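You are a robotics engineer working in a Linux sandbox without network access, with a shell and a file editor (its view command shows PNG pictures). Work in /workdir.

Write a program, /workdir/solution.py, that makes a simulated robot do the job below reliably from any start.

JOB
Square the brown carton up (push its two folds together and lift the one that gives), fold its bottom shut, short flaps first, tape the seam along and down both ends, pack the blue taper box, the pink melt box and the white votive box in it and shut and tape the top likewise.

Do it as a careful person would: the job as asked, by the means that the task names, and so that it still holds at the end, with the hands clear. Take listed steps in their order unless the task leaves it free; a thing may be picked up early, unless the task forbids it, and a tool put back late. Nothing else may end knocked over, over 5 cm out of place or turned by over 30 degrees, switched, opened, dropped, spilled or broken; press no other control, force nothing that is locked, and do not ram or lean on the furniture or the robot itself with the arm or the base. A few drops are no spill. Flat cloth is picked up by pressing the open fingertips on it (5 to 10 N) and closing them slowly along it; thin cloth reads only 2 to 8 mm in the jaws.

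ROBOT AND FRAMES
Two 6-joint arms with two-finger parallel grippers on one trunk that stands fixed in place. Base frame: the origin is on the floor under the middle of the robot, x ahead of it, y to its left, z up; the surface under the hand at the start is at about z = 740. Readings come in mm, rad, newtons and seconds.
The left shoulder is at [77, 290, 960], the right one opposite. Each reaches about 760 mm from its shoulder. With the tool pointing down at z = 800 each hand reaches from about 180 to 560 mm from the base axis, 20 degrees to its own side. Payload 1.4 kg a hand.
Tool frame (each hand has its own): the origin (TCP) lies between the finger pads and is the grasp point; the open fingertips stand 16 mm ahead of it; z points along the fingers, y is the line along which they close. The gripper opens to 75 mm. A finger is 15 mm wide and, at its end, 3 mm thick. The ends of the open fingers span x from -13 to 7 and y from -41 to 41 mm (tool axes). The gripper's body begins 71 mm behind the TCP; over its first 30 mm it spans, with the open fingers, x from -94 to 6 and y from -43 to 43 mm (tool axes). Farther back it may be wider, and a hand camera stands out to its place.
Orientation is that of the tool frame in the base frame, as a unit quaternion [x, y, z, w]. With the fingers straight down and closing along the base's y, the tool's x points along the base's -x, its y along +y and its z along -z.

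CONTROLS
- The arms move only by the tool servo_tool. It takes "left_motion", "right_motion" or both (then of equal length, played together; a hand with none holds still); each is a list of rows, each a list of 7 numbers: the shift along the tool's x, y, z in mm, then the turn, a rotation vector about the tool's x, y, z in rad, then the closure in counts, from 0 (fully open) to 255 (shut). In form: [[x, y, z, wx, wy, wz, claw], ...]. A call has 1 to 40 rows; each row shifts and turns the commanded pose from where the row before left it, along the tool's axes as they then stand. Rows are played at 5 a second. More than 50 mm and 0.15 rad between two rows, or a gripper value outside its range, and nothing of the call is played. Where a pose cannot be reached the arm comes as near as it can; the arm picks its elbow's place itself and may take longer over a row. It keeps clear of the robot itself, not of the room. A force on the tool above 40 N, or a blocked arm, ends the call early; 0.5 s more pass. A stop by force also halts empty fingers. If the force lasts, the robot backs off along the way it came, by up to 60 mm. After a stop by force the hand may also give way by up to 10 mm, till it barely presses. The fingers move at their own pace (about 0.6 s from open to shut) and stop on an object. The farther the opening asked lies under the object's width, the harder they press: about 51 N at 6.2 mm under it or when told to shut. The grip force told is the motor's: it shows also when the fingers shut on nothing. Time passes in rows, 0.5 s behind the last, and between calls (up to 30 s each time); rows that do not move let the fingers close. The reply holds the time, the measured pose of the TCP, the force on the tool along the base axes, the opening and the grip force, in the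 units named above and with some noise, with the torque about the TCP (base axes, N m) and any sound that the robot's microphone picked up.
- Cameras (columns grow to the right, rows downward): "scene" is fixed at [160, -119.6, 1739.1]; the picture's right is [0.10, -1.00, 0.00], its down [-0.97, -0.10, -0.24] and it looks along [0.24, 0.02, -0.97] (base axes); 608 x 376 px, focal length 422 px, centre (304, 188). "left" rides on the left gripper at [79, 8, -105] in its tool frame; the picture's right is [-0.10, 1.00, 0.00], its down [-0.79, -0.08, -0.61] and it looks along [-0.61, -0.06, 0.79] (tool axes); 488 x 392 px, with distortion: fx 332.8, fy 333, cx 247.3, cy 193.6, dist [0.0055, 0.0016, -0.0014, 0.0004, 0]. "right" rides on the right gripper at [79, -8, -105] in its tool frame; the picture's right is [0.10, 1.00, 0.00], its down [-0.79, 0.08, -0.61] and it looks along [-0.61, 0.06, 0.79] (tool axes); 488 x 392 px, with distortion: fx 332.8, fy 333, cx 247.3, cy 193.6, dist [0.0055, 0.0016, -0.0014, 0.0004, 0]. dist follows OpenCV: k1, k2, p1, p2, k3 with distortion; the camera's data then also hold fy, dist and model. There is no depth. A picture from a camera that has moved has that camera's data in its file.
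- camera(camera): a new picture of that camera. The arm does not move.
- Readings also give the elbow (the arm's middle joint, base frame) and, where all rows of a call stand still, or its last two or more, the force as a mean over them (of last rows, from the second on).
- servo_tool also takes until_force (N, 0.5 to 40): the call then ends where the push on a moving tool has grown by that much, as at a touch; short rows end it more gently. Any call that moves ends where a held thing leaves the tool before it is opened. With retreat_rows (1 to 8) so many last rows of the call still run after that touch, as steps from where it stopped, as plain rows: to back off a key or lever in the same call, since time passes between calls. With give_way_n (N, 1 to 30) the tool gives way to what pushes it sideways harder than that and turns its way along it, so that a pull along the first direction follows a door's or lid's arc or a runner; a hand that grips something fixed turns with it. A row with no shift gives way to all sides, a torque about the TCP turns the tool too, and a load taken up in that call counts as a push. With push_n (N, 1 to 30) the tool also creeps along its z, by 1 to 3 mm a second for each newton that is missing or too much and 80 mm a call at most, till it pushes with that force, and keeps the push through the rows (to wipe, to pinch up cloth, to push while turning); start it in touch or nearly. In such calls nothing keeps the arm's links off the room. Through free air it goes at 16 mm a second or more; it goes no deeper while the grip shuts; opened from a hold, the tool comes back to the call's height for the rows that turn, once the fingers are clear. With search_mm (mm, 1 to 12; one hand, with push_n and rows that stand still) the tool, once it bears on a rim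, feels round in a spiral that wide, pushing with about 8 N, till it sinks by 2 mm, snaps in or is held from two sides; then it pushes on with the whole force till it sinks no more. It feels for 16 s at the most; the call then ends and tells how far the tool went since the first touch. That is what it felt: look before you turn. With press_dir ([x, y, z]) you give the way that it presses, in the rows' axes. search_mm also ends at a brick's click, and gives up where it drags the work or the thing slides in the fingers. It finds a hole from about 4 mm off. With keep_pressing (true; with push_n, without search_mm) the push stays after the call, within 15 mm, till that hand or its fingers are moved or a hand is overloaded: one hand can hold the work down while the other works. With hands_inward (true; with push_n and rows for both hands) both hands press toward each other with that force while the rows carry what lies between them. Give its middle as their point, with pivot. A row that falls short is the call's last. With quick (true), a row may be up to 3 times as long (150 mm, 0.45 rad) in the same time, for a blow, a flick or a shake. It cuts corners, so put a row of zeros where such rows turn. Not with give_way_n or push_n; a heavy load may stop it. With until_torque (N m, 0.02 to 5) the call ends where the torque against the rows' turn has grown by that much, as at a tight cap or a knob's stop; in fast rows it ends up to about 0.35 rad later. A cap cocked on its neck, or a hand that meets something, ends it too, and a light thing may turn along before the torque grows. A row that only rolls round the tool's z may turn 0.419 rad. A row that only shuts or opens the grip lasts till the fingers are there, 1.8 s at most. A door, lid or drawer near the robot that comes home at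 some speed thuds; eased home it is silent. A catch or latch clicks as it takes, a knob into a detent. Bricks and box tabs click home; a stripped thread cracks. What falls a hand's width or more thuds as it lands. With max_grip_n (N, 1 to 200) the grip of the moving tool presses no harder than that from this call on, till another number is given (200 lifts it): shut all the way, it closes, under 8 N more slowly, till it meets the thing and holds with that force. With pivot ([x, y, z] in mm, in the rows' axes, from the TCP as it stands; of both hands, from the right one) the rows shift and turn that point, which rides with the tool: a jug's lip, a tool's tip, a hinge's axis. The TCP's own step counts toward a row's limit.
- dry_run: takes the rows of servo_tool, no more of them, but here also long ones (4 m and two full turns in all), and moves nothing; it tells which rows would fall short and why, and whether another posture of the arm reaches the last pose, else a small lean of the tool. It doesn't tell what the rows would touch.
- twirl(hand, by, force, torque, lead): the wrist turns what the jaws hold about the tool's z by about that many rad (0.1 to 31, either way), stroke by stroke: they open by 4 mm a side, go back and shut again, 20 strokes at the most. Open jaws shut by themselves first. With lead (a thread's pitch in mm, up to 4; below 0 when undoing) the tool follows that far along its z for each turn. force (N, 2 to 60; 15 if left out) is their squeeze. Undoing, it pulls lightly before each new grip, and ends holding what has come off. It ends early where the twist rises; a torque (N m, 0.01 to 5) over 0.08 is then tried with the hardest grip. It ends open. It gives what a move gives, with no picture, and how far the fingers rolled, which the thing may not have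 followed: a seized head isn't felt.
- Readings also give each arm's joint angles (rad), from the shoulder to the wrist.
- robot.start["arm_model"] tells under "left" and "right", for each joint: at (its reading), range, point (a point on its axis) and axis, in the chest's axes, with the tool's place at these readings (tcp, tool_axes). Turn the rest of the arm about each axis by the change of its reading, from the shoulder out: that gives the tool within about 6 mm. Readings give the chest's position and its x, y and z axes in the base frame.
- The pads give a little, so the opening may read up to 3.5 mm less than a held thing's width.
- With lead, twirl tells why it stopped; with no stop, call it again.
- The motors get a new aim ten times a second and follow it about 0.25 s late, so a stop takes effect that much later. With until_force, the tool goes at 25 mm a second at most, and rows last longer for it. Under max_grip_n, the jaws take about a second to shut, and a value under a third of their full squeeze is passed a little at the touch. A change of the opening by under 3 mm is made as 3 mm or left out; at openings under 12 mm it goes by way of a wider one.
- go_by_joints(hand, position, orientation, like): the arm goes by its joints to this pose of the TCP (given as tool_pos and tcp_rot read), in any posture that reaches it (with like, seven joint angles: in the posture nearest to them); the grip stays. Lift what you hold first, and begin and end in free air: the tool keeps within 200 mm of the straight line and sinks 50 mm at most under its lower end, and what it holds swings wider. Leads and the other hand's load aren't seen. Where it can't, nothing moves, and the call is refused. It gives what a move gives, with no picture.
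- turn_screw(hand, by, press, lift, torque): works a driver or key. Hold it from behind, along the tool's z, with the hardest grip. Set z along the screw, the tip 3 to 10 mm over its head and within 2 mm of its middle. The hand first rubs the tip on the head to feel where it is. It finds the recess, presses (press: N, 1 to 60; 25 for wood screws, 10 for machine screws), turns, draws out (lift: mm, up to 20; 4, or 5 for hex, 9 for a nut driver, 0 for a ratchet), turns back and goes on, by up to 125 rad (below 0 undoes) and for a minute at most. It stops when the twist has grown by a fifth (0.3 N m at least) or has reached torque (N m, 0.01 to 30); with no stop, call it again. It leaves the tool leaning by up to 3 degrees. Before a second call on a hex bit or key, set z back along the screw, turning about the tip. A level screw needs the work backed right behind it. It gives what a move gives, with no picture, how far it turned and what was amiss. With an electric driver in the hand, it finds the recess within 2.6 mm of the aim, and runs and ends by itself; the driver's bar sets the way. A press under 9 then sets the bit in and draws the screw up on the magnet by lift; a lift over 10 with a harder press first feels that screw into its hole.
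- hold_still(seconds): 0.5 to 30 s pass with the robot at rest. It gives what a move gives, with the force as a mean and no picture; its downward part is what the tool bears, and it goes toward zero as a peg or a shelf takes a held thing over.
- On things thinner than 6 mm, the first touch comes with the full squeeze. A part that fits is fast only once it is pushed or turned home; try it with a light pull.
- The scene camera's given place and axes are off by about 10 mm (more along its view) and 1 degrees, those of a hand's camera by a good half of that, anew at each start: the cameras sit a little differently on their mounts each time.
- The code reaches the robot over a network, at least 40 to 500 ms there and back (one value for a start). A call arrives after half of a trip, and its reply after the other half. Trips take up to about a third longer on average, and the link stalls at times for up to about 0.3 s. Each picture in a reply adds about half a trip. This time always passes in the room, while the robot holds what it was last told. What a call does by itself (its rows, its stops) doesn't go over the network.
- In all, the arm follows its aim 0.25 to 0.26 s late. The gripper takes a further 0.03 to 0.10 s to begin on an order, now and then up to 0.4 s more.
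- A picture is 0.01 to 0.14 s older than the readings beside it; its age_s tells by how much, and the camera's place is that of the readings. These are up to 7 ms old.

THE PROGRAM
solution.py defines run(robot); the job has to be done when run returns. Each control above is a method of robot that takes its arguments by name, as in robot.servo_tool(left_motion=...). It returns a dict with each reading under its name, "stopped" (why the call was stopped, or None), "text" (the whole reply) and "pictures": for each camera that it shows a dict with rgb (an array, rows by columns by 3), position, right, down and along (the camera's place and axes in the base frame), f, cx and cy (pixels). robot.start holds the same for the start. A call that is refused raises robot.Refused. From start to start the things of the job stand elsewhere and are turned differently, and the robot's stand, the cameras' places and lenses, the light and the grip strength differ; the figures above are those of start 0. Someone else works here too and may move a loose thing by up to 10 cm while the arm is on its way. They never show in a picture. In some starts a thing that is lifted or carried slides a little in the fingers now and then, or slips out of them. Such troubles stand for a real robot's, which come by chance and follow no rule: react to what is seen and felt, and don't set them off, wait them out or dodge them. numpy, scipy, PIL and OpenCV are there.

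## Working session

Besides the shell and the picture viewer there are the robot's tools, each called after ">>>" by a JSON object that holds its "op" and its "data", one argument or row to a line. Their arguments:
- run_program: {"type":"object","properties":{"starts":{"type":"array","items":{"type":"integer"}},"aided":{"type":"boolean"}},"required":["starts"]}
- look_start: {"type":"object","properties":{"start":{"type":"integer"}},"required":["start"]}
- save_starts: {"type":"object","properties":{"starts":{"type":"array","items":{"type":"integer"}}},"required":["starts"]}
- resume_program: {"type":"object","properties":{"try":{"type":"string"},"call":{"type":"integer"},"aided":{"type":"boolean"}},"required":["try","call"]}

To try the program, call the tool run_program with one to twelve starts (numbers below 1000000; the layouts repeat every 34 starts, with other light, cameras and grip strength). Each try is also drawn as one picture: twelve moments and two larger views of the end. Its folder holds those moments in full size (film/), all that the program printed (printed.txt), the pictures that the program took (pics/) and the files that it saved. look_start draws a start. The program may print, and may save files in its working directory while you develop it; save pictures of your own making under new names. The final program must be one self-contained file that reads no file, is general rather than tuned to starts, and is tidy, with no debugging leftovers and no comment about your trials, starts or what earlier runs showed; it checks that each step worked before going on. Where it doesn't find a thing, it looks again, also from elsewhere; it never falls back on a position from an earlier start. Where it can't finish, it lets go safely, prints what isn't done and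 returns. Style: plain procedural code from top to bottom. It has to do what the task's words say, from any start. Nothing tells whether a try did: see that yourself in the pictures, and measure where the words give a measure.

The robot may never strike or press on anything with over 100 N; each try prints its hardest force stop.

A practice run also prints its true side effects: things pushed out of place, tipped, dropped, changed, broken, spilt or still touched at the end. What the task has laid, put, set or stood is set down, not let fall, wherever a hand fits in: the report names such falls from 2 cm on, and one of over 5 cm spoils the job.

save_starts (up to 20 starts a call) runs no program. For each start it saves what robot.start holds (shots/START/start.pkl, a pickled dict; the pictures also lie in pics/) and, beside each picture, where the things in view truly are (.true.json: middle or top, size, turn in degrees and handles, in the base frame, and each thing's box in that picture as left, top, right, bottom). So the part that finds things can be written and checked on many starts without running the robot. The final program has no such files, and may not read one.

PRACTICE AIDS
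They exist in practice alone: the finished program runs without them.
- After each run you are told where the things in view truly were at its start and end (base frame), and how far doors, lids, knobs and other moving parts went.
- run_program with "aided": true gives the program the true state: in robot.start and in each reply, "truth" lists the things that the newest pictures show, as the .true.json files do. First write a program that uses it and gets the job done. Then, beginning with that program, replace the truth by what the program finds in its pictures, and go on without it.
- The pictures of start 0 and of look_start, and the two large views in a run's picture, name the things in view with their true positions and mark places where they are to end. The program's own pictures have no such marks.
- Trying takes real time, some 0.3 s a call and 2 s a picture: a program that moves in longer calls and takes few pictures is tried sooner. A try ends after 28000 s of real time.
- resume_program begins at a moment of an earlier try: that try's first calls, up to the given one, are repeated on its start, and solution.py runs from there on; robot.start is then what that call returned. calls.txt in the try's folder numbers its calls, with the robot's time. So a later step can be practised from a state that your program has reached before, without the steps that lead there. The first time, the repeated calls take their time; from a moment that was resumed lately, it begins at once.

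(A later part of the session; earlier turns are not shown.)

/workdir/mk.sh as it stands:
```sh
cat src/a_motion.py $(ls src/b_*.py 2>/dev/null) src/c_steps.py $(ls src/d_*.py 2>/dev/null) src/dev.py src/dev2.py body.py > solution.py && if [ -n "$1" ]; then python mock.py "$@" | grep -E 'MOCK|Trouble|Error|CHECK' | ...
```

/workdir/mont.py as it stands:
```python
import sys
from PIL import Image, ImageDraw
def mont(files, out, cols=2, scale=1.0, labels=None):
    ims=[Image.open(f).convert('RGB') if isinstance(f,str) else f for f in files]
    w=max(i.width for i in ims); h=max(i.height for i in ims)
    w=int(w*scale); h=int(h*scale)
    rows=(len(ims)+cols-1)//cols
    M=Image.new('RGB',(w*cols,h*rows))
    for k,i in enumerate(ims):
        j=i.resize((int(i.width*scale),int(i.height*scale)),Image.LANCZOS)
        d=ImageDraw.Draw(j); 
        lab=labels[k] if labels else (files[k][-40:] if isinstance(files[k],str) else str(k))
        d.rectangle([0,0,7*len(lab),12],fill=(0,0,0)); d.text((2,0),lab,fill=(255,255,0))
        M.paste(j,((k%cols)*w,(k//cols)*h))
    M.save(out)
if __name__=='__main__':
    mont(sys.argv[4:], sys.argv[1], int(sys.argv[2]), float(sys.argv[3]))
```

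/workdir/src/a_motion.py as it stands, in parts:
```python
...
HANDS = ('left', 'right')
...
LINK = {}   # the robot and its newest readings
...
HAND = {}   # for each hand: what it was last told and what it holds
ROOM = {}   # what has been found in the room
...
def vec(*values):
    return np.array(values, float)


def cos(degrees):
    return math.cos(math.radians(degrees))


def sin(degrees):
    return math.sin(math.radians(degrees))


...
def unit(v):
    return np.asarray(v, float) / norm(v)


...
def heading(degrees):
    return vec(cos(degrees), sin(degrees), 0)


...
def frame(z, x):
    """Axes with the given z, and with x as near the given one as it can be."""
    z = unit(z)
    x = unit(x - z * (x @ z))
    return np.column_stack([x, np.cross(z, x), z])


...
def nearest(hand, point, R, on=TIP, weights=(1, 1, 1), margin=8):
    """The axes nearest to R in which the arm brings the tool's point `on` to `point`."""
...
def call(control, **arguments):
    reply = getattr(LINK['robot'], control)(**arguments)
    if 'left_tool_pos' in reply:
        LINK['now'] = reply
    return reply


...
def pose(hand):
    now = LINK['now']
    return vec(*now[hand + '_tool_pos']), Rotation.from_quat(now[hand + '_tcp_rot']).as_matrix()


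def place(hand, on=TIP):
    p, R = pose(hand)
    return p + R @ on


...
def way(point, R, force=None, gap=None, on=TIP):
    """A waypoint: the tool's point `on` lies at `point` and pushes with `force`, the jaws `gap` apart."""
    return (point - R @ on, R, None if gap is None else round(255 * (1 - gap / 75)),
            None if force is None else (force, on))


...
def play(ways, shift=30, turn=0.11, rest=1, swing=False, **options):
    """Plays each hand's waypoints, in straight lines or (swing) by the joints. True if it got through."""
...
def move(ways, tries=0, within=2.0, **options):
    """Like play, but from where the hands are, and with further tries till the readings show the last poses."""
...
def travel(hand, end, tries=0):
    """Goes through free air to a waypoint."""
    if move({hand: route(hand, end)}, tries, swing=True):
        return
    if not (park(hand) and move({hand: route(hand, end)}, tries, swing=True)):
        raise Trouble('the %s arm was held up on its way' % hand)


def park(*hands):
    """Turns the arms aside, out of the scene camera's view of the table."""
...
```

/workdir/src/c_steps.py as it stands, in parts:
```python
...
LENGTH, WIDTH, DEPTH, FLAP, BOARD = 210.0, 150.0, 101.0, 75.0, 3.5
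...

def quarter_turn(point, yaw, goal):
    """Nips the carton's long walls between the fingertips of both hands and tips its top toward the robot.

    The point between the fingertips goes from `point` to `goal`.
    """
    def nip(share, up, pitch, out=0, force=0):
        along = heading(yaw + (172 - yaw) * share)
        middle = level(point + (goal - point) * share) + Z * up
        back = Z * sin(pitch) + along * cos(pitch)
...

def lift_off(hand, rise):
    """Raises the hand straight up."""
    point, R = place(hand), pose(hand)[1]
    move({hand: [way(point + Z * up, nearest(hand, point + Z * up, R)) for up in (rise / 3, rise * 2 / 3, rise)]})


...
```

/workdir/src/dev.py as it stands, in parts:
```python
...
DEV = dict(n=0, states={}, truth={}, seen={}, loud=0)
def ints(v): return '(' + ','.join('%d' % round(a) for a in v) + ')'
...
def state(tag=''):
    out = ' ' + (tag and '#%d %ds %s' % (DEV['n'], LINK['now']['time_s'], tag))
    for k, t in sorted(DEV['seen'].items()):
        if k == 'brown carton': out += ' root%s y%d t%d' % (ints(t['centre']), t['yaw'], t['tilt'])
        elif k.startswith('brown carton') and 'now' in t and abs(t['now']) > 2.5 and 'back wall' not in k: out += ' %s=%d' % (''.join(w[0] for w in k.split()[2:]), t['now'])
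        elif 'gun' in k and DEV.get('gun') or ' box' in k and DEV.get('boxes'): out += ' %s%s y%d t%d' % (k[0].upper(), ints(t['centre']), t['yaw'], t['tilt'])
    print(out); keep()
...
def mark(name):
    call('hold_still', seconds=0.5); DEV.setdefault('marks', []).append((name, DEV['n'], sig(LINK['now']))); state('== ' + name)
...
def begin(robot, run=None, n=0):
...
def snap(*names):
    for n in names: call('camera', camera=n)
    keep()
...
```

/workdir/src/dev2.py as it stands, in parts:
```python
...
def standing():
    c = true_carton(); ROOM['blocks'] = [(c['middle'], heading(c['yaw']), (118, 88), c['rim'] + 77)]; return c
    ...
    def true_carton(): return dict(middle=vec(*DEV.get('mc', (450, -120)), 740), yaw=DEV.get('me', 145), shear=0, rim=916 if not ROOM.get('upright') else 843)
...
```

View /workdir/view/m.png

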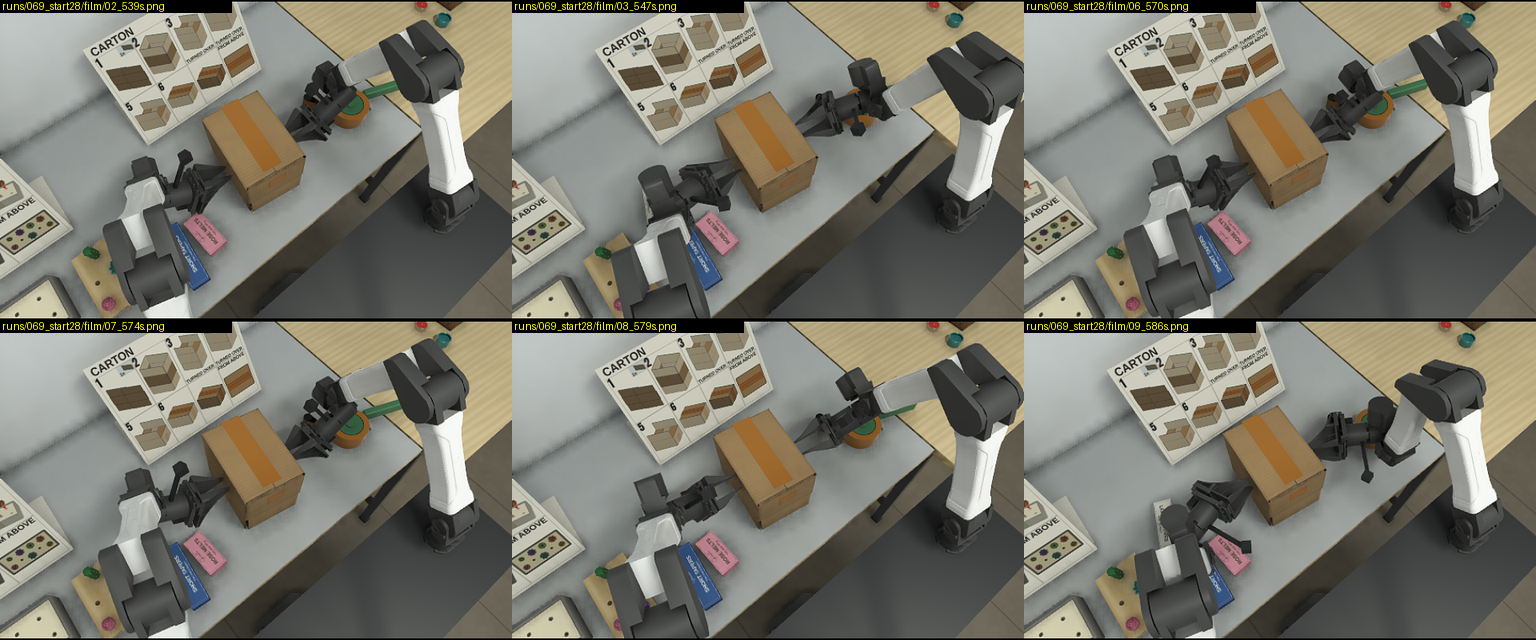

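```bash
cd /workdir && cat > body.py <<'EOF'
def body(robot):
    begin(robot, '069', 290); DEV.update(mc=(483, -90), me=173)
    def trial(tag, tilt, gap, force, roll=0, up=105, shift=8, built=False):
        snap('scene'); c = true_carton(); along = heading(c['yaw'] if c['yaw'] > 90 else 172)
        ROOM['blocks'] = [(c['middle'], along, (110, 80), 920)]
        def nip(up, out=0, force=0):
            ways = {}
            for hand, outward in (('left', np.cross(along, Z)), ('right', np.cross(Z, along))):
                tip = c['middle'] + Z * up + outward * (WIDTH / 2 + BOARD + 3 + out)
                back = unit(Z + along * 0.8) if tilt < 20 else Z
                R = frame(-outward * cos(tilt) - back * sin(tilt), Z * cos(roll) + along * sin(roll))
                ways[hand] = [way(tip, nearest(hand, tip, R, margin=6), -outward * force, gap)]
            return ways
        def show(t): snap('scene'); print('  ', t, ints(place('left')), ints(place('right')), ints(LINK['now']['left_ft_force']), ints(LINK['now']['right_ft_force']), ints(DEV['truth']['brown carton']['centre']), DEV['truth']['brown carton']['tilt'])
        print(tag, ints(nip(up)['left'][0][1][:,2]*100), ints(nip(up)['right'][0][1][:,2]*100))
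        move(nip(up + 10, 30))
        move(nip(up, 10), tries=1)
        play(nip(up, 0, 2), shift=5)
        if built:
            def rows(dz, n): return {h + '_motion': [[*(pose(h)[1].T @ Z * dz).tolist(), 0, 0, 0, HAND[h]['claw']]] * n for h in HANDS}
            call('servo_tool', **rows(0, 5), push_n=force, hands_inward=True); show('nipped')
            call('servo_tool', **rows(5, 4), push_n=force, hands_inward=True); show('+20')
            call('servo_tool', **rows(5, 4), push_n=force, hands_inward=True); show('+40')
            call('hold_still', seconds=2); show('wait')
            call('servo_tool', **rows(-5, 8), push_n=force, hands_inward=True); show('0')
        else:
            play(nip(up, 0, force), shift=5); show('nipped')
            play(nip(up + 20, 0, force), shift=shift); show('+20')
            play(nip(up + 40, 0, force), shift=shift); show('+40')
            call('hold_still', seconds=2); show('wait')
            play(nip(up, 0, force), shift=shift); show('0')
            play(nip(up, 0, 0), shift=5)
        move(nip(up + 10, 30))
    c = true_carton(); ROOM['blocks'] = [(c['middle'], heading(172), (110, 80), 920)]
    for hand, s in (('left', 1), ('right', -1)):
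        tip = c['middle'] + Z * 130 + Y * s * 115
        travel(hand, way(tip, nearest(hand, tip, frame(-Y * s - Z * 0.6, Z)), gap=30))
    trial('slow', 30, 30, 9, shift=2)
    trial('tilt12 shut', 12, 0, 9)
    trial('tilt45', 45, 30, 9)
    trial('tilt30 14N', 30, 50, 14)
    trial('built', 20, 50, 10, built=True)
    park()
EOF
sh mk.sh 069 290
```

```text
MOCK END, time 706
```

>>> {"op": "resume_program", "data": {
  "try": "069_start28",
  "call": 290,
  "aided": true
}}

```text
start 28: the program ran to its end; ended at 726 s after 88 calls; force stops 0; side effects: none; picture: runs/070_start28/film.png
truly, at the start (base frame, mm): brown carton middle [408.0, -63.0, 742.0], turned -90.0 degrees; blue taper box middle [382.0, 196.0, 753.0], turned -5.0 degrees; brown carton inside top [363.0, -63.0, 818.0], turned -90.0 degrees; pink melt box middle [396.0, 113.0, 757.0], turned -6.0 degrees; white votive box middle [555.0, 207.0, 760.0], turned 157.0 degrees; brown carton front bottom flap middle [319.0, -64.0, 742.0], turned to 0.0 degrees (shut 90.0, open 0.0); brown carton left bottom flap middle [322.0, -33.0, 748.0], turned to 0.0 degrees (shut 90.0, open 0.0); brown carton left wall middle [407.0, -33.0, 748.0], turned to 2.0 degrees (shut 90.0, open 0.0); brown carton back bottom flap middle [319.0, -213.0, 751.0], turned to 0.0 degrees (shut 90.0, open 0.0); purple wax rosette middle [398.0, 336.0, 766.0], turned 132.0 degrees; brown carton back wall middle [408.0, -213.0, 751.0], turned to 178.0 degrees (shut 90.0, open 0.0); teal wax rosette middle [458.0, 336.0, 766.0], turned -154.0 degrees; pink wax bloom middle [398.0, 394.0, 766.0], turned 95.0 degrees; brown carton left top flap middle [492.0, -33.0, 748.0], turned to 0.0 degrees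 (shut 90.0, open 0.0); brown carton front top flap middle [496.0, -63.0, 742.0], turned to 0.0 degrees (shut 90.0, open 0.0); plant board middle [458.0, 365.0, 750.0], turned -90.0 degrees
truly, at the end (base frame, mm): brown carton middle [500.0, 8.0, 866.0], turned 174.0 degrees; blue taper box middle [382.0, 196.0, 753.0], turned -5.0 degrees; brown carton inside top [493.0, -69.0, 911.0], turned 174.0 degrees; pink melt box middle [393.0, 125.0, 757.0], turned 4.0 degrees; white votive box middle [555.0, 207.0, 760.0], turned 157.0 degrees; pink wax bloom middle [398.0, 394.0, 766.0], turned 95.0 degrees; green tape gun middle [422.0, -445.0, 769.0], turned 70.0 degrees; yellow wax bloom middle [398.0, 786.0, 766.0], turned -53.0 degrees; concrete candle trough middle [478.0, 590.0, 763.0], turned -90.0 degrees; purple wax rosette middle [398.0, 336.0, 766.0], turned 132.0 degrees; orange wax rosette middle [398.0, 844.0, 766.0], turned -90.0 degrees
truly, parts that move: brown carton front bottom flap turns from 90 (shut) to 0 (open) degrees: 0 at the start, 0 to 90.3 on the way, 90 at the end; brown carton left bottom flap turns from 90 (shut) to 0 (open) degrees: 0 at the start, 0 to 90 on the way, 89.7 at the end; brown carton left wall turns from 90 (shut) to 0 (open) degrees: 2 at the start, 2 to 89.2 on the way, 89.2 at the end; brown carton back bottom flap turns from 90 (shut) to 0 (open) degrees: 0 at the start, 0 to 90 on the way, 89.1 at the end; brown carton back wall turns from 90 (shut) to 0 (open) degrees: 178 at the start, 90.8 to 178 on the way, 90.8 at the end; brown carton left top flap turns from 90 (shut) to 0 (open) degrees: 0 at the start, 0 to 0 on the way, 0 at the end; brown carton front top flap turns from 90 (shut) to 0 (open) degrees: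 0 at the start, -0.3 to 0 on the way, -0 at the end; brown carton right bottom flap turns from 90 (shut) to 0 (open) degrees: 90 at the start, 89.7 to 90 on the way, 89.7 at the end
slow (-11,-86,-50) (11,86,-50)
   nipped (491,-12,846) (471,-168,848) (-1,8,1) (4,-11,-3) (493,-9,866) 90
   +20 (490,-11,852) (470,-167,866) (2,8,-3) (-3,-8,-3) (493,-9,866) 90
   +40 (490,-10,871) (469,-167,888) (1,8,-4) (-2,-8,-3) (493,-9,866) 90
   wait (490,-10,872) (470,-167,888) (1,8,-3) (-1,-8,-2) (493,-8,866) 90
   0 (494,-11,848) (474,-168,856) (1,10,2) (-1,-8,3) (493,-8,866) 90
tilt12 shut (-15,-96,-23) (20,96,-18)
   nipped (489,-10,846) (475,-163,846) (-7,6,2) (-3,-5,2) (496,-5,867) 90
   +20 (484,-8,848) (470,-161,854) (6,6,-4) (2,-5,-5) (491,-3,867) 88
   +40 (484,-8,868) (471,-161,875) (6,7,-5) (3,-7,-4) (491,-3,887) 87
   wait (484,-8,868) (470,-161,875) (7,6,-4) (3,-7,-5) (491,-3,887) 87
   0 (489,-9,849) (474,-162,846) (-5,8,4) (-6,-6,4) (496,-4,870) 91
tilt45 (-9,-70,-71) (9,70,-71)
   nipped (502,-2,852) (482,-162,848) (-4,10,0) (0,-8,1) (500,-2,866) 90
   +20 (498,-1,858) (478,-161,860) (1,8,-3) (-2,-7,-3) (500,-2,866) 90
   +40 (498,-1,879) (479,-161,880) (1,8,-3) (-1,-8,-3) (500,-2,866) 90
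   wait (498,-1,879) (478,-161,880) (1,9,-3) (-2,-9,-3) (500,-2,866) 90
   0 (502,-3,854) (480,-161,847) (-1,9,1) (-1,-9,1) (500,-2,870) 91
tilt30 14N (-11,-86,-50) (11,86,-50)
   nipped (498,-2,845) (480,-157,848) (-1,12,0) (2,-13,0) (501,1,866) 90
   +20 (493,-2,849) (478,-156,857) (0,11,-3) (-1,-11,-3) (501,1,866) 90
   +40 (494,-1,870) (478,-156,878) (1,12,-3) (-2,-11,-3) (501,1,866) 90
   wait (494,-1,871) (478,-156,878) (1,12,-3) (-3,-13,-3) (501,2,866) 90
   0 (498,-2,846) (480,-156,847) (1,14,2) (-2,-14,1) (501,2,867) 90
built (-11,-93,-34) (11,93,-34)
   nipped (501,3,835) (489,-154,839) (7,6,-3) (3,-10,-3) (501,7,866) 90
   +20 (505,2,850) (492,-154,857) (8,9,-3) (4,-12,-3) (501,7,866) 90
   +40 (508,2,870) (496,-154,878) (7,9,-3) (4,-12,-4) (501,7,866) 90
   wait (508,2,870) (496,-154,878) (7,10,-3) (2,-11,-4) (501,7,866) 90
   0 (510,2,859) (498,-154,859) (1,11,2) (-2,-11,2) (500,8,867) 90
```

```bash
cd /workdir
cat > body.py <<'EOF'
def body(robot):
    begin(robot, '069', 290); DEV.update(mc=(483, -90), me=173)
    def nip(point, along, roll, out=0, force=0, lift=0):
        ways = {}
        for hand, outward in (('left', np.cross(along, Z)), ('right', np.cross(Z, along))):
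            tip = point + outward * (WIDTH / 2 + BOARD + 3 + out)
            R = frame(-outward * cos(9) - Z * sin(9), Z * sin(roll) + along * cos(roll))
            ways[hand] = [way(tip, nearest(hand, tip, R, margin=5), -outward * force + Z * lift, 0)]
        return ways
    def show(t):
        snap('scene'); T = DEV['truth']; r = vec(*T['brown carton']['centre'])
        print('  ', t, ints(place('left')), ints(place('right')), ints(LINK['now']['left_ft_force']), ints(LINK['now']['right_ft_force']), ints(100*pose('left')[1][:,2]), ints(100*pose('right')[1][:,2]), ints(r), T['brown carton']['yaw'], T['brown carton']['tilt'])
    c = true_carton(); ROOM['blocks'] = [(c['middle'], heading(172), (110, 80), 920)]
    along = heading(c['yaw']); P = c['middle'] + Z * 150
    for hand in HANDS: travel(hand, nip(P, along, 20, 35)[hand][0])
    move(nip(P, along, 20, 10), tries=1); show('at')
    play(nip(P, along, 20, 0, 2), shift=5); play(nip(P, along, 20, 0, 10), shift=5); show('nipped')
    play(nip(P + Z * 20, along, 20, 0, 10, 1), shift=8); show('up')
    P = vec(450, -25, 890); along = heading(180)
    play(nip(P + Z * 20, along, 20, 0, 10, 1), shift=8); show('over')
    play(nip(P - Z * 5, along, 20, 0, 10), shift=8); show('down')
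    play(nip(P, along, 20), shift=5); move(nip(P, along, 20, 25)); show('free')
    mark('moved'); DEV.update(mc=(450, -25), me=180)
    c = true_carton(); along = heading(c['yaw'] if c['yaw'] > 90 else c['yaw'] + 180); P = c['middle'] + Z * 88 + along * 35
    move(nip(P, along, 0, 25)); move(nip(P, along, 0, 10), tries=1); show('at')
    play(nip(P, along, 0, 0, 2), shift=5); play(nip(P, along, 0, 0, 10), shift=5); show('nipped')
    for up, roll in ((25, 0), (50, 0), (75, 0), (100, 0), (100, 30), (100, 60), (100, 90), (100, 110)):
        play(nip(P + Z * up, along, roll, 0, 10, 1), shift=8, turn=0.08); show('%d %d' % (up, roll))
    mark('hanging')
EOF
sh mk.sh 069 290
```

```text
MOCK END, time 647
```

>>> {"op": "resume_program", "data": {
  "try": "069_start28",
  "call": 290,
  "aided": true
}}

```text
start 28: the program ran to its end; ended at 656 s after 42 calls; force stops 0; side effects: carton is still touched; carton back is still touched; picture: runs/071_start28/film.png
truly, at the start (base frame, mm): brown carton middle [408.0, -63.0, 742.0], turned -90.0 degrees; blue taper box middle [382.0, 196.0, 753.0], turned -5.0 degrees; brown carton inside top [363.0, -63.0, 818.0], turned -90.0 degrees; pink melt box middle [396.0, 113.0, 757.0], turned -6.0 degrees; white votive box middle [555.0, 207.0, 760.0], turned 157.0 degrees; brown carton front bottom flap middle [319.0, -64.0, 742.0], turned to 0.0 degrees (shut 90.0, open 0.0); brown carton left bottom flap middle [322.0, -33.0, 748.0], turned to 0.0 degrees (shut 90.0, open 0.0); brown carton left wall middle [407.0, -33.0, 748.0], turned to 2.0 degrees (shut 90.0, open 0.0); brown carton back bottom flap middle [319.0, -213.0, 751.0], turned to 0.0 degrees (shut 90.0, open 0.0); purple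 wax rosette middle [398.0, 336.0, 766.0], turned 132.0 degrees; brown carton back wall middle [408.0, -213.0, 751.0], turned to 178.0 degrees (shut 90.0, open 0.0); teal wax rosette middle [458.0, 336.0, 766.0], turned -154.0 degrees; pink wax bloom middle [398.0, 394.0, 766.0], turned 95.0 degrees; brown carton left top flap middle [492.0, -33.0, 748.0], turned to 0.0 degrees (shut 90.0, open 0.0); brown carton front top flap middle [496.0, -63.0, 742.0], turned to 0.0 degrees (shut 90.0, open 0.0); plant board middle [458.0, 365.0, 750.0], turned -90.0 degrees
truly, at the end (base frame, mm): brown carton middle [410.0, 71.0, 887.0], turned -7.0 degrees; blue taper box middle [382.0, 196.0, 753.0], turned -5.0 degrees; brown carton inside top [437.0, -2.0, 844.0], turned -7.0 degrees; pink melt box middle [393.0, 125.0, 757.0], turned 4.0 degrees; white votive box middle [555.0, 207.0, 760.0], turned 157.0 degrees; brown carton back top flap middle [350.0, -90.0, 936.0], turned to -0.3 degrees (shut 90.0, open 0.0); brown carton back wall middle [408.0, -82.0, 869.0], turned to 90.8 degrees (shut 90.0, open 0.0); brown carton front top flap middle [352.0, 63.0, 954.0], turned to -0.2 degrees (shut 90.0, open 0.0); brown carton front bottom flap middle [442.0, 37.0, 844.0], turned to 90.1 degrees (shut 90.0, open 0.0); brown carton right top flap middle [434.0, -23.0, 1011.0], turned to 0.1 degrees (shut 90.0, open 0.0); brown carton right wall middle [490.0, -16.0, 947.0], turned to 89.2 degrees (shut 90.0, open 0.0); brown carton back bottom flap middle [442.0, -40.0, 835.0], turned to 89.4 degrees (shut 90.0, open 0.0); brown carton right bottom flap middle [491.0, -9.0, 887.0], turned to 89.8 degrees (shut 90.0, open 0.0); brown carton left bottom flap middle [387.0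, 5.0, 798.0], turned to 89.8 degrees (shut 90.0, open 0.0); brown carton left wall middle [328.0, 4.0, 809.0], turned to 89.2 degrees (shut 90.0, open 0.0); brown carton left top flap middle [273.0, -3.0, 873.0], turned to 0.1 degrees (shut 90.0, open 0.0)
truly, parts that move: brown carton front bottom flap turns from 90 (shut) to 0 (open) degrees: 0 at the start, 0 to 90.2 on the way, 90.1 at the end; brown carton left bottom flap turns from 90 (shut) to 0 (open) degrees: 0 at the start, 0 to 89.9 on the way, 89.8 at the end; brown carton left wall turns from 90 (shut) to 0 (open) degrees: 2 at the start, 2 to 89.2 on the way, 89.2 at the end; brown carton back bottom flap turns from 90 (shut) to 0 (open) degrees: 0 at the start, 0 to 89.7 on the way, 89.4 at the end; brown carton back wall turns from 90 (shut) to 0 (open) degrees: 178 at the start, 90.8 to 178 on the way, 90.8 at the end; brown carton left top flap turns from 90 (shut) to 0 (open) degrees: 0 at the start, 0 to 0.1 on the way, 0.1 at the end; brown carton front top flap turns from 90 (shut) to 0 (open) degrees: 0 at the start, -0.3 to 0 on the way, -0.2 at the end; brown carton right bottom flap turns from 90 (shut) to 0 (open) degrees: 89.9 at the start, 89.8 to 89.9 on the way, 89.8 at the end
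   at (494,3,885) (470,-181,888) (9,0,-4) (3,-3,-2) (-12,-98,-16) (12,98,-15) (492,-14,866) 173.0 90
   nipped (487,-17,886) (470,-166,890) (6,5,-4) (2,-6,-2) (-13,-98,-16) (12,98,-15) (493,-10,866) 173.0 90
   up (485,-16,904) (471,-165,915) (1,5,-4) (-2,-5,-4) (-13,-98,-16) (12,98,-13) (490,-10,885) 174.0 87
   over (448,51,909) (446,-101,916) (5,6,-3) (2,-5,-3) (0,-99,-16) (-2,99,-13) (452,56,891) 179.0 90
   down (448,51,894) (447,-101,895) (1,7,2) (0,-6,1) (0,-99,-16) (-2,99,-14) (452,57,877) 180.0 92
   free (456,81,899) (457,-139,895) (-4,-2,2) (-4,3,1) (0,-99,-15) (3,98,-17) (451,57,866) 179.0 90
 #308 628s == moved root(451,57,866) y179 t90 bbf=89 fbf=90 lbf=89 rbf=89 rw=89
   at (415,73,825) (411,-111,828) (2,0,-2) (2,0,-3) (-1,-99,-16) (2,99,-16) (451,57,866) 179.0 90
   nipped (414,56,828) (408,-95,829) (3,8,-2) (1,-5,-3) (-3,-99,-16) (0,99,-15) (452,61,866) 179.0 90
   25 0 (413,57,851) (407,-95,853) (4,5,-4) (4,-6,-4) (-3,-99,-16) (0,99,-16) (454,61,887) 179.0 90
   50 0 (414,56,875) (407,-95,878) (4,5,-3) (2,-5,-4) (-3,-99,-16) (0,99,-16) (455,61,910) 178.0 89
   75 0 (414,57,901) (408,-95,905) (-1,6,-4) (-1,-3,-4) (-3,-99,-16) (0,99,-16) (456,61,935) 179.0 89
   100 0 (414,57,926) (408,-95,929) (-1,4,-5) (0,-4,-4) (-3,-99,-16) (0,99,-16) (456,62,960) 179.0 89
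   100 30 (416,58,934) (411,-96,935) (1,6,2) (1,-7,1) (-2,-99,-15) (1,99,-16) (392,68,877) -4.0 94
   100 60 (415,59,934) (410,-96,933) (2,4,0) (1,-5,-2) (-3,-99,-14) (1,99,-16) (409,69,878) -7.0 95
   100 90 (415,59,933) (410,-96,928) (-1,4,-3) (3,-5,-4) (-7,-98,-16) (1,99,-16) (425,69,876) -10.0 96
   100 110 (417,59,941) (414,-96,935) (-5,4,2) (0,-6,-1) (-14,-98,-14) (-4,99,-17) (409,71,887) -7.0 97
 #332 656s == hanging root(410,71,887) y-7 t97 bbf=89 fbf=90 lbf=89 lw=89 rbf=89 rw=89
```

```bash
cd /workdir && cat runs/071_start28/printed.txt | cut -c1-200
```

```text
   at (494,3,885) (470,-181,888) (9,0,-4) (3,-3,-2) (-12,-98,-16) (12,98,-15) (492,-14,866) 173.0 90
   nipped (487,-17,886) (470,-166,890) (6,5,-4) (2,-6,-2) (-13,-98,-16) (12,98,-15) (493,-10,866) 173.0 90
   up (485,-16,904) (471,-165,915) (1,5,-4) (-2,-5,-4) (-13,-98,-16) (12,98,-13) (490,-10,885) 174.0 87
   over (448,51,909) (446,-101,916) (5,6,-3) (2,-5,-3) (0,-99,-16) (-2,99,-13) (452,56,891) 179.0 90
   down (448,51,894) (447,-101,895) (1,7,2) (0,-6,1) (0,-99,-16) (-2,99,-14) (452,57,877) 180.0 92
   free (456,81,899) (457,-139,895) (-4,-2,2) (-4,3,1) (0,-99,-15) (3,98,-17) (451,57,866) 179.0 90
 #308 628s == moved root(451,57,866) y179 t90 bbf=89 fbf=90 lbf=89 rbf=89 rw=89
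   at (415,73,825) (411,-111,828) (2,0,-2) (2,0,-3) (-1,-99,-16) (2,99,-16) (451,57,866) 179.0 90
   nipped (414,56,828) (408,-95,829) (3,8,-2) (1,-5,-3) (-3,-99,-16) (0,99,-15) (452,61,866) 179.0 90
   25 0 (413,57,851) (407,-95,853) (4,5,-4) (4,-6,-4) (-3,-99,-16) (0,99,-16) (454,61,887) 179.0 90
   50 0 (414,56,875) (407,-95,878) (4,5,-3) (2,-5,-4) (-3,-99,-16) (0,99,-16) (455,61,910) 178.0 89
   75 0 (414,57,901) (408,-95,905) (-1,6,-4) (-1,-3,-4) (-3,-99,-16) (0,99,-16) (456,61,935) 179.0 89
   100 0 (414,57,926) (408,-95,929) (-1,4,-5) (0,-4,-4) (-3,-99,-16) (0,99,-16) (456,62,960) 179.0 89
   100 30 (416,58,934) (411,-96,935) (1,6,2) (1,-7,1) (-2,-99,-15) (1,99,-16) (392,68,877) -4.0 94
   100 60 (415,59,934) (410,-96,933) (2,4,0) (1,-5,-2) (-3,-99,-14) (1,99,-16) (409,69,878) -7.0 95
   100 90 (415,59,933) (410,-96,928) (-1,4,-3) (3,-5,-4) (-7,-98,-16) (1,99,-16) (425,69,876) -10.0 96
   100 110 (417,59,941) (414,-96,935) (-5,4,2) (0,-6,-1) (-14,-98,-14) (-4,99,-17) (409,71,887) -7.0 97
 #332 656s == hanging root(410,71,887) y-7 t97 bbf=89 fbf=90 lbf=89 lw=89 rbf=89 rw=89
```

```bash
cd /workdir && ls runs/071_start28/film; python mont.py view/m.png 3 0.8 runs/071_start28/film/{06,07,08,09,10,11}_*.png
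```

```text
00_600s.png
01_617s.png
02_619s.png
03_625s.png
04_627s.png
05_636s.png
06_638s.png
07_642s.png
08_644s.png
09_650s.png
10_653s.png
11_656s.png
```

View /workdir/view/m.png

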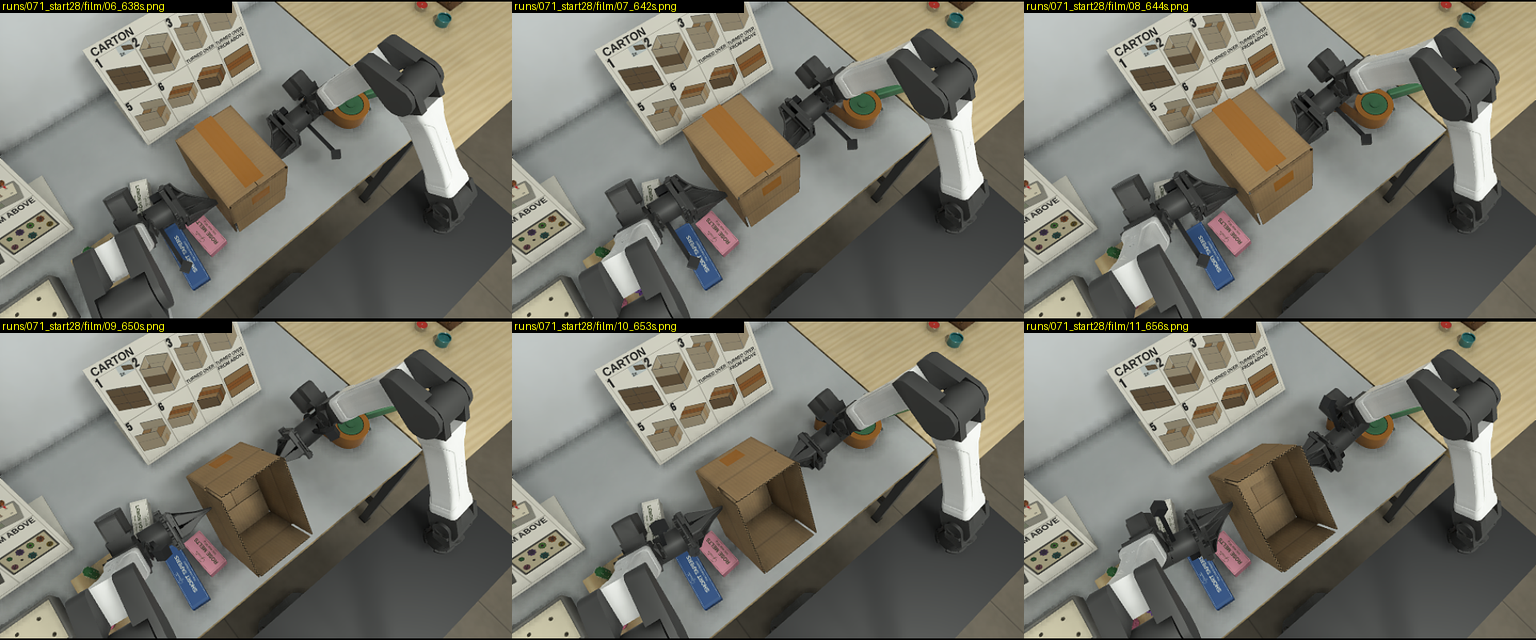

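```bash
cd /workdir
python - <<'EOF'
import re
s=open('src/c_steps.py').read()
a=s.index('def quarter_turn'); b=s.index('def lift_off')
new='''def nip(point, yaw, tilt, roll, gap, out=0, force=0, lift=0):
    """Waypoints for both hands with their fingertips on the carton's long walls, on either side of a point."""
    along, ways = heading(yaw), {}
    for hand, outward in (('left', np.cross(along, Z)), ('right', np.cross(Z, along))):
        tip = point + outward * (WIDTH / 2 + BOARD + 3 + out)
        R = frame(-outward * cos(tilt) - Z * sin(tilt), Z * sin(roll) + along * cos(roll))
        ways[hand] = [way(tip, nearest(hand, tip, R, margin=5 + tilt / 6), Z * lift - outward * force, gap)]
    return ways


def align(carton, middle, yaw):
    """Slides and turns the closed carton between the open fingers of both hands."""
    start, end = carton['middle'] + Z * 115, middle + Z * 115
    for hand in HANDS:
        travel(hand, nip(start + Z * 25, carton['yaw'], 30, 90, 60, 40)[hand][0])
    move(nip(start, carton['yaw'], 30, 90, 60, 12), tries=1)
    for share in (0, 0.33, 0.67, 1):
        play(nip(start + (end - start) * share, carton['yaw'] + (yaw - carton['yaw']) * share, 30, 90, 60, 0, 5), shift=10, rest=0)
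    play(nip(end, yaw, 30, 90, 60), shift=5)
    move(nip(end + Z * 10, yaw, 30, 90, 60, 40))


def turn_over(carton):
    """Nips the carton under its middle of mass, lifts it, lets it swing over and sets it down."""
    yaw = carton['yaw']
    point = carton['middle'] + heading(yaw) * 10
    def show(t):
        snap('scene'); T = DEV['seen']; r = vec(*DEV['truth']['brown carton']['centre'])
        print('  ', t, ints(place('left')), ints(place('right')), ints(LINK['now']['left_ft_force']), ints(LINK['now']['right_ft_force']), ints(r), DEV['truth']['brown carton']['yaw'], DEV['truth']['brown carton']['tilt'], [(k[13:], ints(T[k]['centre'])) for k in T if k.endswith(('left wall', 'right wall'))])
    move(nip(point + Z * 125, yaw, 14, 0, 0, 35))
    move(nip(point + Z * 80, yaw, 9, 0, 0, 10), tries=1)
    for force in (2, 11):
        play(nip(point + Z * 80, yaw, 9, 0, 0, 0, force), shift=5)
    show('nipped')
    for up, roll in ((130, 0), (175, 0), (175, 35), (175, 70), (175, 100), (140, 100), (120, 100), (104, 100), (92, 100)):
        play(nip(point + Z * up, yaw, 9, roll, 0, 0, 11, 0.7 * (up > 110)), shift=8, turn=0.08); show((up, roll))
    play(nip(point + Z * 98, yaw, 12, 100, 0), shift=5)
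    move(nip(point + Z * 125, yaw, 20, 90, 0, 45), shift=15); show('free')


'''
open('src/c_steps.py','w').write(s[:a]+new+s[b:])
EOF
cat > body.py <<'EOF'
def body(robot):
    begin(robot, '063', 234); DEV.update(mc=(420, -122), me=148)
    snap('scene'); c = true_carton(); ROOM['blocks'] = [(c['middle'], heading(c['yaw']), (110, 80), 920)]
    align(c, vec(435, -60, 740), 180); snap('scene'); state('aligned'); DEV.update(mc=(435, -60), me=177)
    c = true_carton(); print(c)
    turn_over(c); ROOM['upright'] = 1
    standing(); park(); snap('scene'); mark('upright')
EOF
sh mk.sh 063 234
```

```text
MOCK: out of reach left [493.4  -9.  890.4] 3.459671868227928
MOCK: out of reach left [493.4  -9.  890.4] 3.4596718682265823
MOCK END, time 577
```

>>> {"op": "resume_program", "data": {
  "try": "063_start28",
  "call": 234,
  "aided": true
}}

```text
start 28: the program ran to its end; ended at 584 s after 42 calls; force stops 0; side effects: none; picture: runs/072_start28/film.png
truly, at the start (base frame, mm): brown carton middle [408.0, -63.0, 742.0], turned -90.0 degrees; blue taper box middle [382.0, 196.0, 753.0], turned -5.0 degrees; brown carton inside top [363.0, -63.0, 818.0], turned -90.0 degrees; pink melt box middle [396.0, 113.0, 757.0], turned -6.0 degrees; white votive box middle [555.0, 207.0, 760.0], turned 157.0 degrees; brown carton front bottom flap middle [319.0, -64.0, 742.0], turned to 0.0 degrees (shut 90.0, open 0.0); brown carton left bottom flap middle [322.0, -33.0, 748.0], turned to 0.0 degrees (shut 90.0, open 0.0); brown carton left wall middle [407.0, -33.0, 748.0], turned to 2.0 degrees (shut 90.0, open 0.0); brown carton back bottom flap middle [319.0, -213.0, 751.0], turned to 0.0 degrees (shut 90.0, open 0.0); purple wax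 rosette middle [398.0, 336.0, 766.0], turned 132.0 degrees; brown carton back wall middle [408.0, -213.0, 751.0], turned to 178.0 degrees (shut 90.0, open 0.0); teal wax rosette middle [458.0, 336.0, 766.0], turned -154.0 degrees; pink wax bloom middle [398.0, 394.0, 766.0], turned 95.0 degrees; brown carton left top flap middle [492.0, -33.0, 748.0], turned to 0.0 degrees (shut 90.0, open 0.0); brown carton front top flap middle [496.0, -63.0, 742.0], turned to 0.0 degrees (shut 90.0, open 0.0); plant board middle [458.0, 365.0, 750.0], turned -90.0 degrees
truly, at the end (base frame, mm): brown carton middle [456.0, 29.0, 792.0], turned -3.0 degrees; blue taper box middle [382.0, 196.0, 753.0], turned -5.0 degrees; brown carton inside top [453.0, -48.0, 748.0], turned -3.0 degrees; pink melt box middle [382.0, 132.0, 757.0], turned 7.0 degrees; white votive box middle [555.0, 207.0, 760.0], turned 157.0 degrees; pink wax bloom middle [398.0, 394.0, 766.0], turned 95.0 degrees; green tape gun middle [422.0, -445.0, 769.0], turned 70.0 degrees; yellow wax bloom middle [398.0, 786.0, 766.0], turned -53.0 degrees; concrete candle trough middle [478.0, 590.0, 763.0], turned -90.0 degrees; purple wax rosette middle [398.0, 336.0, 766.0], turned 132.0 degrees; orange wax rosette middle [398.0, 844.0, 766.0], turned -90.0 degrees
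truly, parts that move: brown carton front bottom flap turns from 90 (shut) to 0 (open) degrees: 0 at the start, 0 to 90.3 on the way, 90.2 at the end; brown carton left bottom flap turns from 90 (shut) to 0 (open) degrees: 0 at the start, 0 to 90 on the way, 89.9 at the end; brown carton left wall turns from 90 (shut) to 0 (open) degrees: 2 at the start, 2 to 89.2 on the way, 89.2 at the end; brown carton back bottom flap turns from 90 (shut) to 0 (open) degrees: 0 at the start, 0 to 90 on the way, 89.7 at the end; brown carton back wall turns from 90 (shut) to 0 (open) degrees: 178 at the start, 90.8 to 178 on the way, 90.8 at the end; brown carton left top flap turns from 90 (shut) to 0 (open) degrees: 0 at the start, 0 to 0.2 on the way, 0.1 at the end; brown carton front top flap turns from 90 (shut) to 0 (open) degrees: 0 at the start, 0 to 1.3 on the way, 0.9 at the end; brown carton right bottom flap turns from 90 (shut) to 0 (open) degrees: 90 at the start, 89.9 to 90 on the way, 89.9 at the end
 #246 540s aligned root(480,21,866) y180 t90 bbf=89 fbf=90 lbf=90 rbf=90 rw=89
{'middle': array([479. , -55.7, 740. ]), 'yaw': 180.0, 'shear': -0.8000000000000114, 'rim': np.float64(916.5)}
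   nipped (464,19,816) (462,-130,813) (0,7,2) (4,-9,-3) (480,26,866) 179.0 90 [('right wall', '(371,-50,866)')]
   (130, 0) (464,19,862) (456,-130,859) (4,7,-3) (-1,-6,-4) (482,26,910) 178.0 89 [('right wall', '(372,-47,918)')]
   (175, 0) (466,20,907) (465,-130,913) (0,7,-4) (0,-7,-3) (484,30,954) 180.0 86 [('right wall', '(377,-47,965)')]
   (175, 35) (468,21,922) (467,-131,915) (-2,8,1) (-2,-6,2) (513,28,945) -175.0 92 [('right wall', '(441,-55,1019)')]
   (175, 70) (466,22,918) (464,-130,904) (3,7,-2) (3,-9,-3) (487,36,875) -11.0 100 [('right wall', '(563,-55,934)'), ('left wall', '(408,-25,790)')]
   (175, 100) (470,21,929) (463,-130,901) (-3,4,2) (4,-9,-3) (471,41,885) -10.0 106 [('right wall', '(567,-51,892)'), ('left wall', '(364,-16,836)')]
   (140, 100) (467,21,890) (465,-132,874) (-4,6,2) (-5,-2,1) (468,37,846) -7.0 101 [('right wall', '(566,-50,861)')]
   (120, 100) (467,21,872) (468,-132,858) (-6,5,3) (-5,-3,2) (461,36,829) -5.0 100 [('right wall', '(563,-48,827)'), ('left wall', '(351,-31,804)')]
   (104, 100) (468,21,854) (473,-132,847) (-6,6,3) (-3,-6,2) (458,34,813) -3.0 97 [('right wall', '(562,-48,805)'), ('left wall', '(348,-37,801)')]
   #269 the right forearm leant on something, up to 6 N
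   (92, 100) (469,21,844) (477,-132,845) (-6,7,4) (-4,-3,6) (456,31,803) -1.0 94 [('right wall', '(562,-48,798)'), ('left wall', '(349,-44,798)')]
   #271 the right forearm leant on something, up to 5 N
   free (466,73,857) (466,-184,856) (5,1,-2) (0,0,-2) (456,29,792) -3.0 90 [('right wall', '(560,-53,793)'), ('left wall', '(347,-43,793)')]
 #276 584s == upright root(456,29,792) y-3 t90
```

```bash
cd /workdir && cat runs/072_start28/printed.txt | cut -c1-200
```

```text
 #246 540s aligned root(480,21,866) y180 t90 bbf=89 fbf=90 lbf=90 rbf=90 rw=89
{'middle': array([479. , -55.7, 740. ]), 'yaw': 180.0, 'shear': -0.8000000000000114, 'rim': np.float64(916.5)}
   nipped (464,19,816) (462,-130,813) (0,7,2) (4,-9,-3) (480,26,866) 179.0 90 [('right wall', '(371,-50,866)')]
   (130, 0) (464,19,862) (456,-130,859) (4,7,-3) (-1,-6,-4) (482,26,910) 178.0 89 [('right wall', '(372,-47,918)')]
   (175, 0) (466,20,907) (465,-130,913) (0,7,-4) (0,-7,-3) (484,30,954) 180.0 86 [('right wall', '(377,-47,965)')]
   (175, 35) (468,21,922) (467,-131,915) (-2,8,1) (-2,-6,2) (513,28,945) -175.0 92 [('right wall', '(441,-55,1019)')]
   (175, 70) (466,22,918) (464,-130,904) (3,7,-2) (3,-9,-3) (487,36,875) -11.0 100 [('right wall', '(563,-55,934)'), ('left wall', '(408,-25,790)')]
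   (175, 100) (470,21,929) (463,-130,901) (-3,4,2) (4,-9,-3) (471,41,885) -10.0 106 [('right wall', '(567,-51,892)'), ('left wall', '(364,-16,836)')]
   (140, 100) (467,21,890) (465,-132,874) (-4,6,2) (-5,-2,1) (468,37,846) -7.0 101 [('right wall', '(566,-50,861)')]
   (120, 100) (467,21,872) (468,-132,858) (-6,5,3) (-5,-3,2) (461,36,829) -5.0 100 [('right wall', '(563,-48,827)'), ('left wall', '(351,-31,804)')]
   (104, 100) (468,21,854) (473,-132,847) (-6,6,3) (-3,-6,2) (458,34,813) -3.0 97 [('right wall', '(562,-48,805)'), ('left wall', '(348,-37,801)')]
   #269 the right forearm leant on something, up to 6 N
   (92, 100) (469,21,844) (477,-132,845) (-6,7,4) (-4,-3,6) (456,31,803) -1.0 94 [('right wall', '(562,-48,798)'), ('left wall', '(349,-44,798)')]
   #271 the right forearm leant on something, up to 5 N
   free (466,73,857) (466,-184,856) (5,1,-2) (0,0,-2) (456,29,792) -3.0 90 [('right wall', '(560,-53,793)'), ('left wall', '(347,-43,793)')]
 #276 584s == upright root(456,29,792) y-3 t90
```

```bash
cd /workdir
python - <<'EOF'
s=open('src/c_steps.py').read()
s=s.replace("((130, 0), (175, 0), (175, 35), (175, 70), (175, 100), (140, 100), (120, 100), (104, 100), (92, 100))","((130, 0), (175, 0), (175, 45), (175, 90), (175, 60), (160, 25), (130, 25), (110, 25), (98, 25), (86, 25))")
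s=s.replace("play(nip(point + Z * 98, yaw, 12, 100, 0), shift=5)\n    move(nip(point + Z * 125, yaw, 20, 90, 0, 45), shift=15)","play(nip(point + Z * 92, yaw, 9, 25, 0), shift=5)\n    move(nip(point + Z * 115, yaw, 20, 25, 0, 45), shift=15)")
open('src/c_steps.py','w').write(s)
EOF
sed -i 's/vec(435, -60, 740)/vec(405, -60, 740)/' body.py; sh mk.sh 063 234; python lay.py | head -50
```

```text
MOCK: out of reach left [493.4  -9.  890.4] 3.459671868227928
MOCK: out of reach left [493.4  -9.  890.4] 3.4596718682265823
MOCK END, time 583
 0 d    0    0 | C  378 -105  -90 | B  374  208    2 | P  308  113   13 | W  562   83  116 | G    -    -    -
 1 d    0  -50 | C  354 -190  -69 | B  305  115  -13 | P  280   -3    1 | W  475   58 -121 | G    -    -    -
 2 d  100  -50 | C    -    -    - | B  456  144  178 | P  389   23 -169 | W  641   47  -28 | G    -    -    -
 3 d   50    0 | C  453 -145  -78 | B  377  168 -171 | P  490   57   -9 | W  612   90  -90 | G    -    -    -
 4 d  150  100 | C  513  -79  -83 | B  479  277 -178 | P  455  144   -8 | W  728  294   58 | G    -    -    -
 5 d   50  100 | C  428  -58  -73 | B  564  310    2 | P  342  209 -169 | W  554  181  -54 | G    -    -    -
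 6 d  100  -50 | C  478 -155  -90 | B  448  100    2 | P  423   15   -4 | W  631  120  120 | G    -    -    -
 7 d  100   50 | C  474  -61  -79 | B  721  151 -122 | P  411  109    7 | W  558  176  142 | G    -    -    -
 8 d  100  -50 | C    -    -    - | B  512   73 -124 | P  355   11 -169 | W  368  119   39 | G    -    -    -
 9 d  150  -50 | C    -    -    - | B  640  112  -19 | P  482  111    6 | W  683    4    2 | G    -    -    -
10 d  100   50 | C  435  -85  -91 | B  485  228    5 | P  465  116  114 | W  613  126 -169 | G    -    -    -
11 d  100 -100 | C  429 -194  -86 | B  622   74 -148 | P  464  -10  149 | W  620  -39    1 | G    -    -    -
12 d  150 -100 | C  488 -231  -99 | B  521   78  -33 | P  436  -44   10 | W  702  -30   24 | G    -    -    -
13 d  150    0 | C  528 -105  -90 | B  458  185  155 | P  473   65   -4 | W  700  106  105 | G    -    -    -
14 d  100  -50 | C    -    -    - | B  469  122   18 | P  393   29  176 | W  672  132   61 | G    -    -    -
15 d    0    0 | C  422 -120 -102 | B  394  181    0 | P  386   63 -177 | W  553   79    2 | G    -    -    -
16 d  100    0 | C  498 -128  -99 | B  429  183    2 | P  395  108   -7 | W  601   84  150 | G    -    -    -
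17 d   50    0 | C  428 -105  -90 | B  500  104 -110 | P  359  116 -158 | W  614  112  106 | G    -    -    -
18 d   50   50 | C  428  -55  -90 | B  398  200    2 | P  396  118    5 | W  628  174 -110 | G    -    -    -
19 d    0  -50 | C    -    -    - | B  348  100    2 | P  323   15   -4 | W  546   51   79 | G    -    -    -
20 d  150  -50 | C  491 -165  -63 | B  461  105   11 | P  436   -2  177 | W  672  -43  -72 | G    -    -    -
21 d   50    0 | C  458 -144 -119 | B  479  169   -7 | P  335   70  -18 | W  563   58  142 | G    -    -    -
22 d  150  100 | C  461  -20  -94 | B  574  238    0 | P  508  168    2 | W  434  309    8 | G    -    -    -
23 d    0   50 | C  411 -144  -12 | B  391  189  -96 | P  538  227   14 | W  541   98  -38 | G  412 -443    6
24 d    0    0 | C  378 -105  -90 | B  348  150    2 | P  323   65   -4 | W  602   99   79 | G    -    -    -
25 d  150  100 | C  510  -60  -87 | B  471  296  -12 | P  403  177   87 | W  659  198  -13 | G    -    -    -
26 d   50    0 | C  375 -165   11 | B  380  178  -10 | P  374   54 -157 | W  514   77 -174 | G    -    -    -
27 d    0    0 | C  419 -142  -98 | B  575  157  -87 | P  394  100  163 | W  275  197   97 | G    -    -    -
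28 d   50   50 | C  408  -63  -90 | B  382  196   -5 | P  396  113   -6 | W  555  207  157 | G    -    -    -
29 d  150  -50 | C    -    -    - | B  470  129  -20 | P  549   22    8 | W  740  101   15 | G    -    -    -
30 d   50  -50 | C    -    -    - | B  449  135  -15 | P  346   11 -172 | W  541   23  160 | G    -    -    -
31 d   50   50 | C  337  -21  -83 | B  388  248   -7 | P  490  130   -2 | W  623  120  107 | G    -    -    -
32 d  100  -50 | C    -    -    - | B  458  126  -12 | P  662  111  -25 | W  484    9  -19 | G    -    -    -
33 d   50 -100 | C    -    -    - | B  374   78 -159 | P  342  -35   18 | W  543    4  152 | G    -    -    -
purple wax rosette 32 [348. 286. 766. 132.  38.  38.  39.] [348. 286. 766. 132.]
teal wax rosette 27 [ 408.  286.  766. -154.   40.   40.   39.] [ 408.  286.  766. -154.]
pink wax bloom 32 [348. 344. 766.  95.  34.  34.  39.] [348. 344. 766.  95.]
concrete candle trough 18 [428. 540. 763. -90. 250. 120.  46.] [428. 540. 763. -90.]
plant board 21 [408. 315. 750. -90. 112. 176.  20.] [408. 315. 750. -90.]
tall wax cactus 10 [ 468.  315.  782. -117.   24.   24.   71.] [ 468.  315.  782. -117.]
yellow wax bloom 10 [348. 736. 766. -53.  34.  34.  39.] [348. 736. 766. -53.]
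wooden tube wick 4 [408. 736. 771. -90.   8.   8.  52.] [408. 736. 771. -90.]
green tape gun 1 [ 412. -493.  769.    6.  307.  125.   58.] [ 412. -493.  769.    6.]
```

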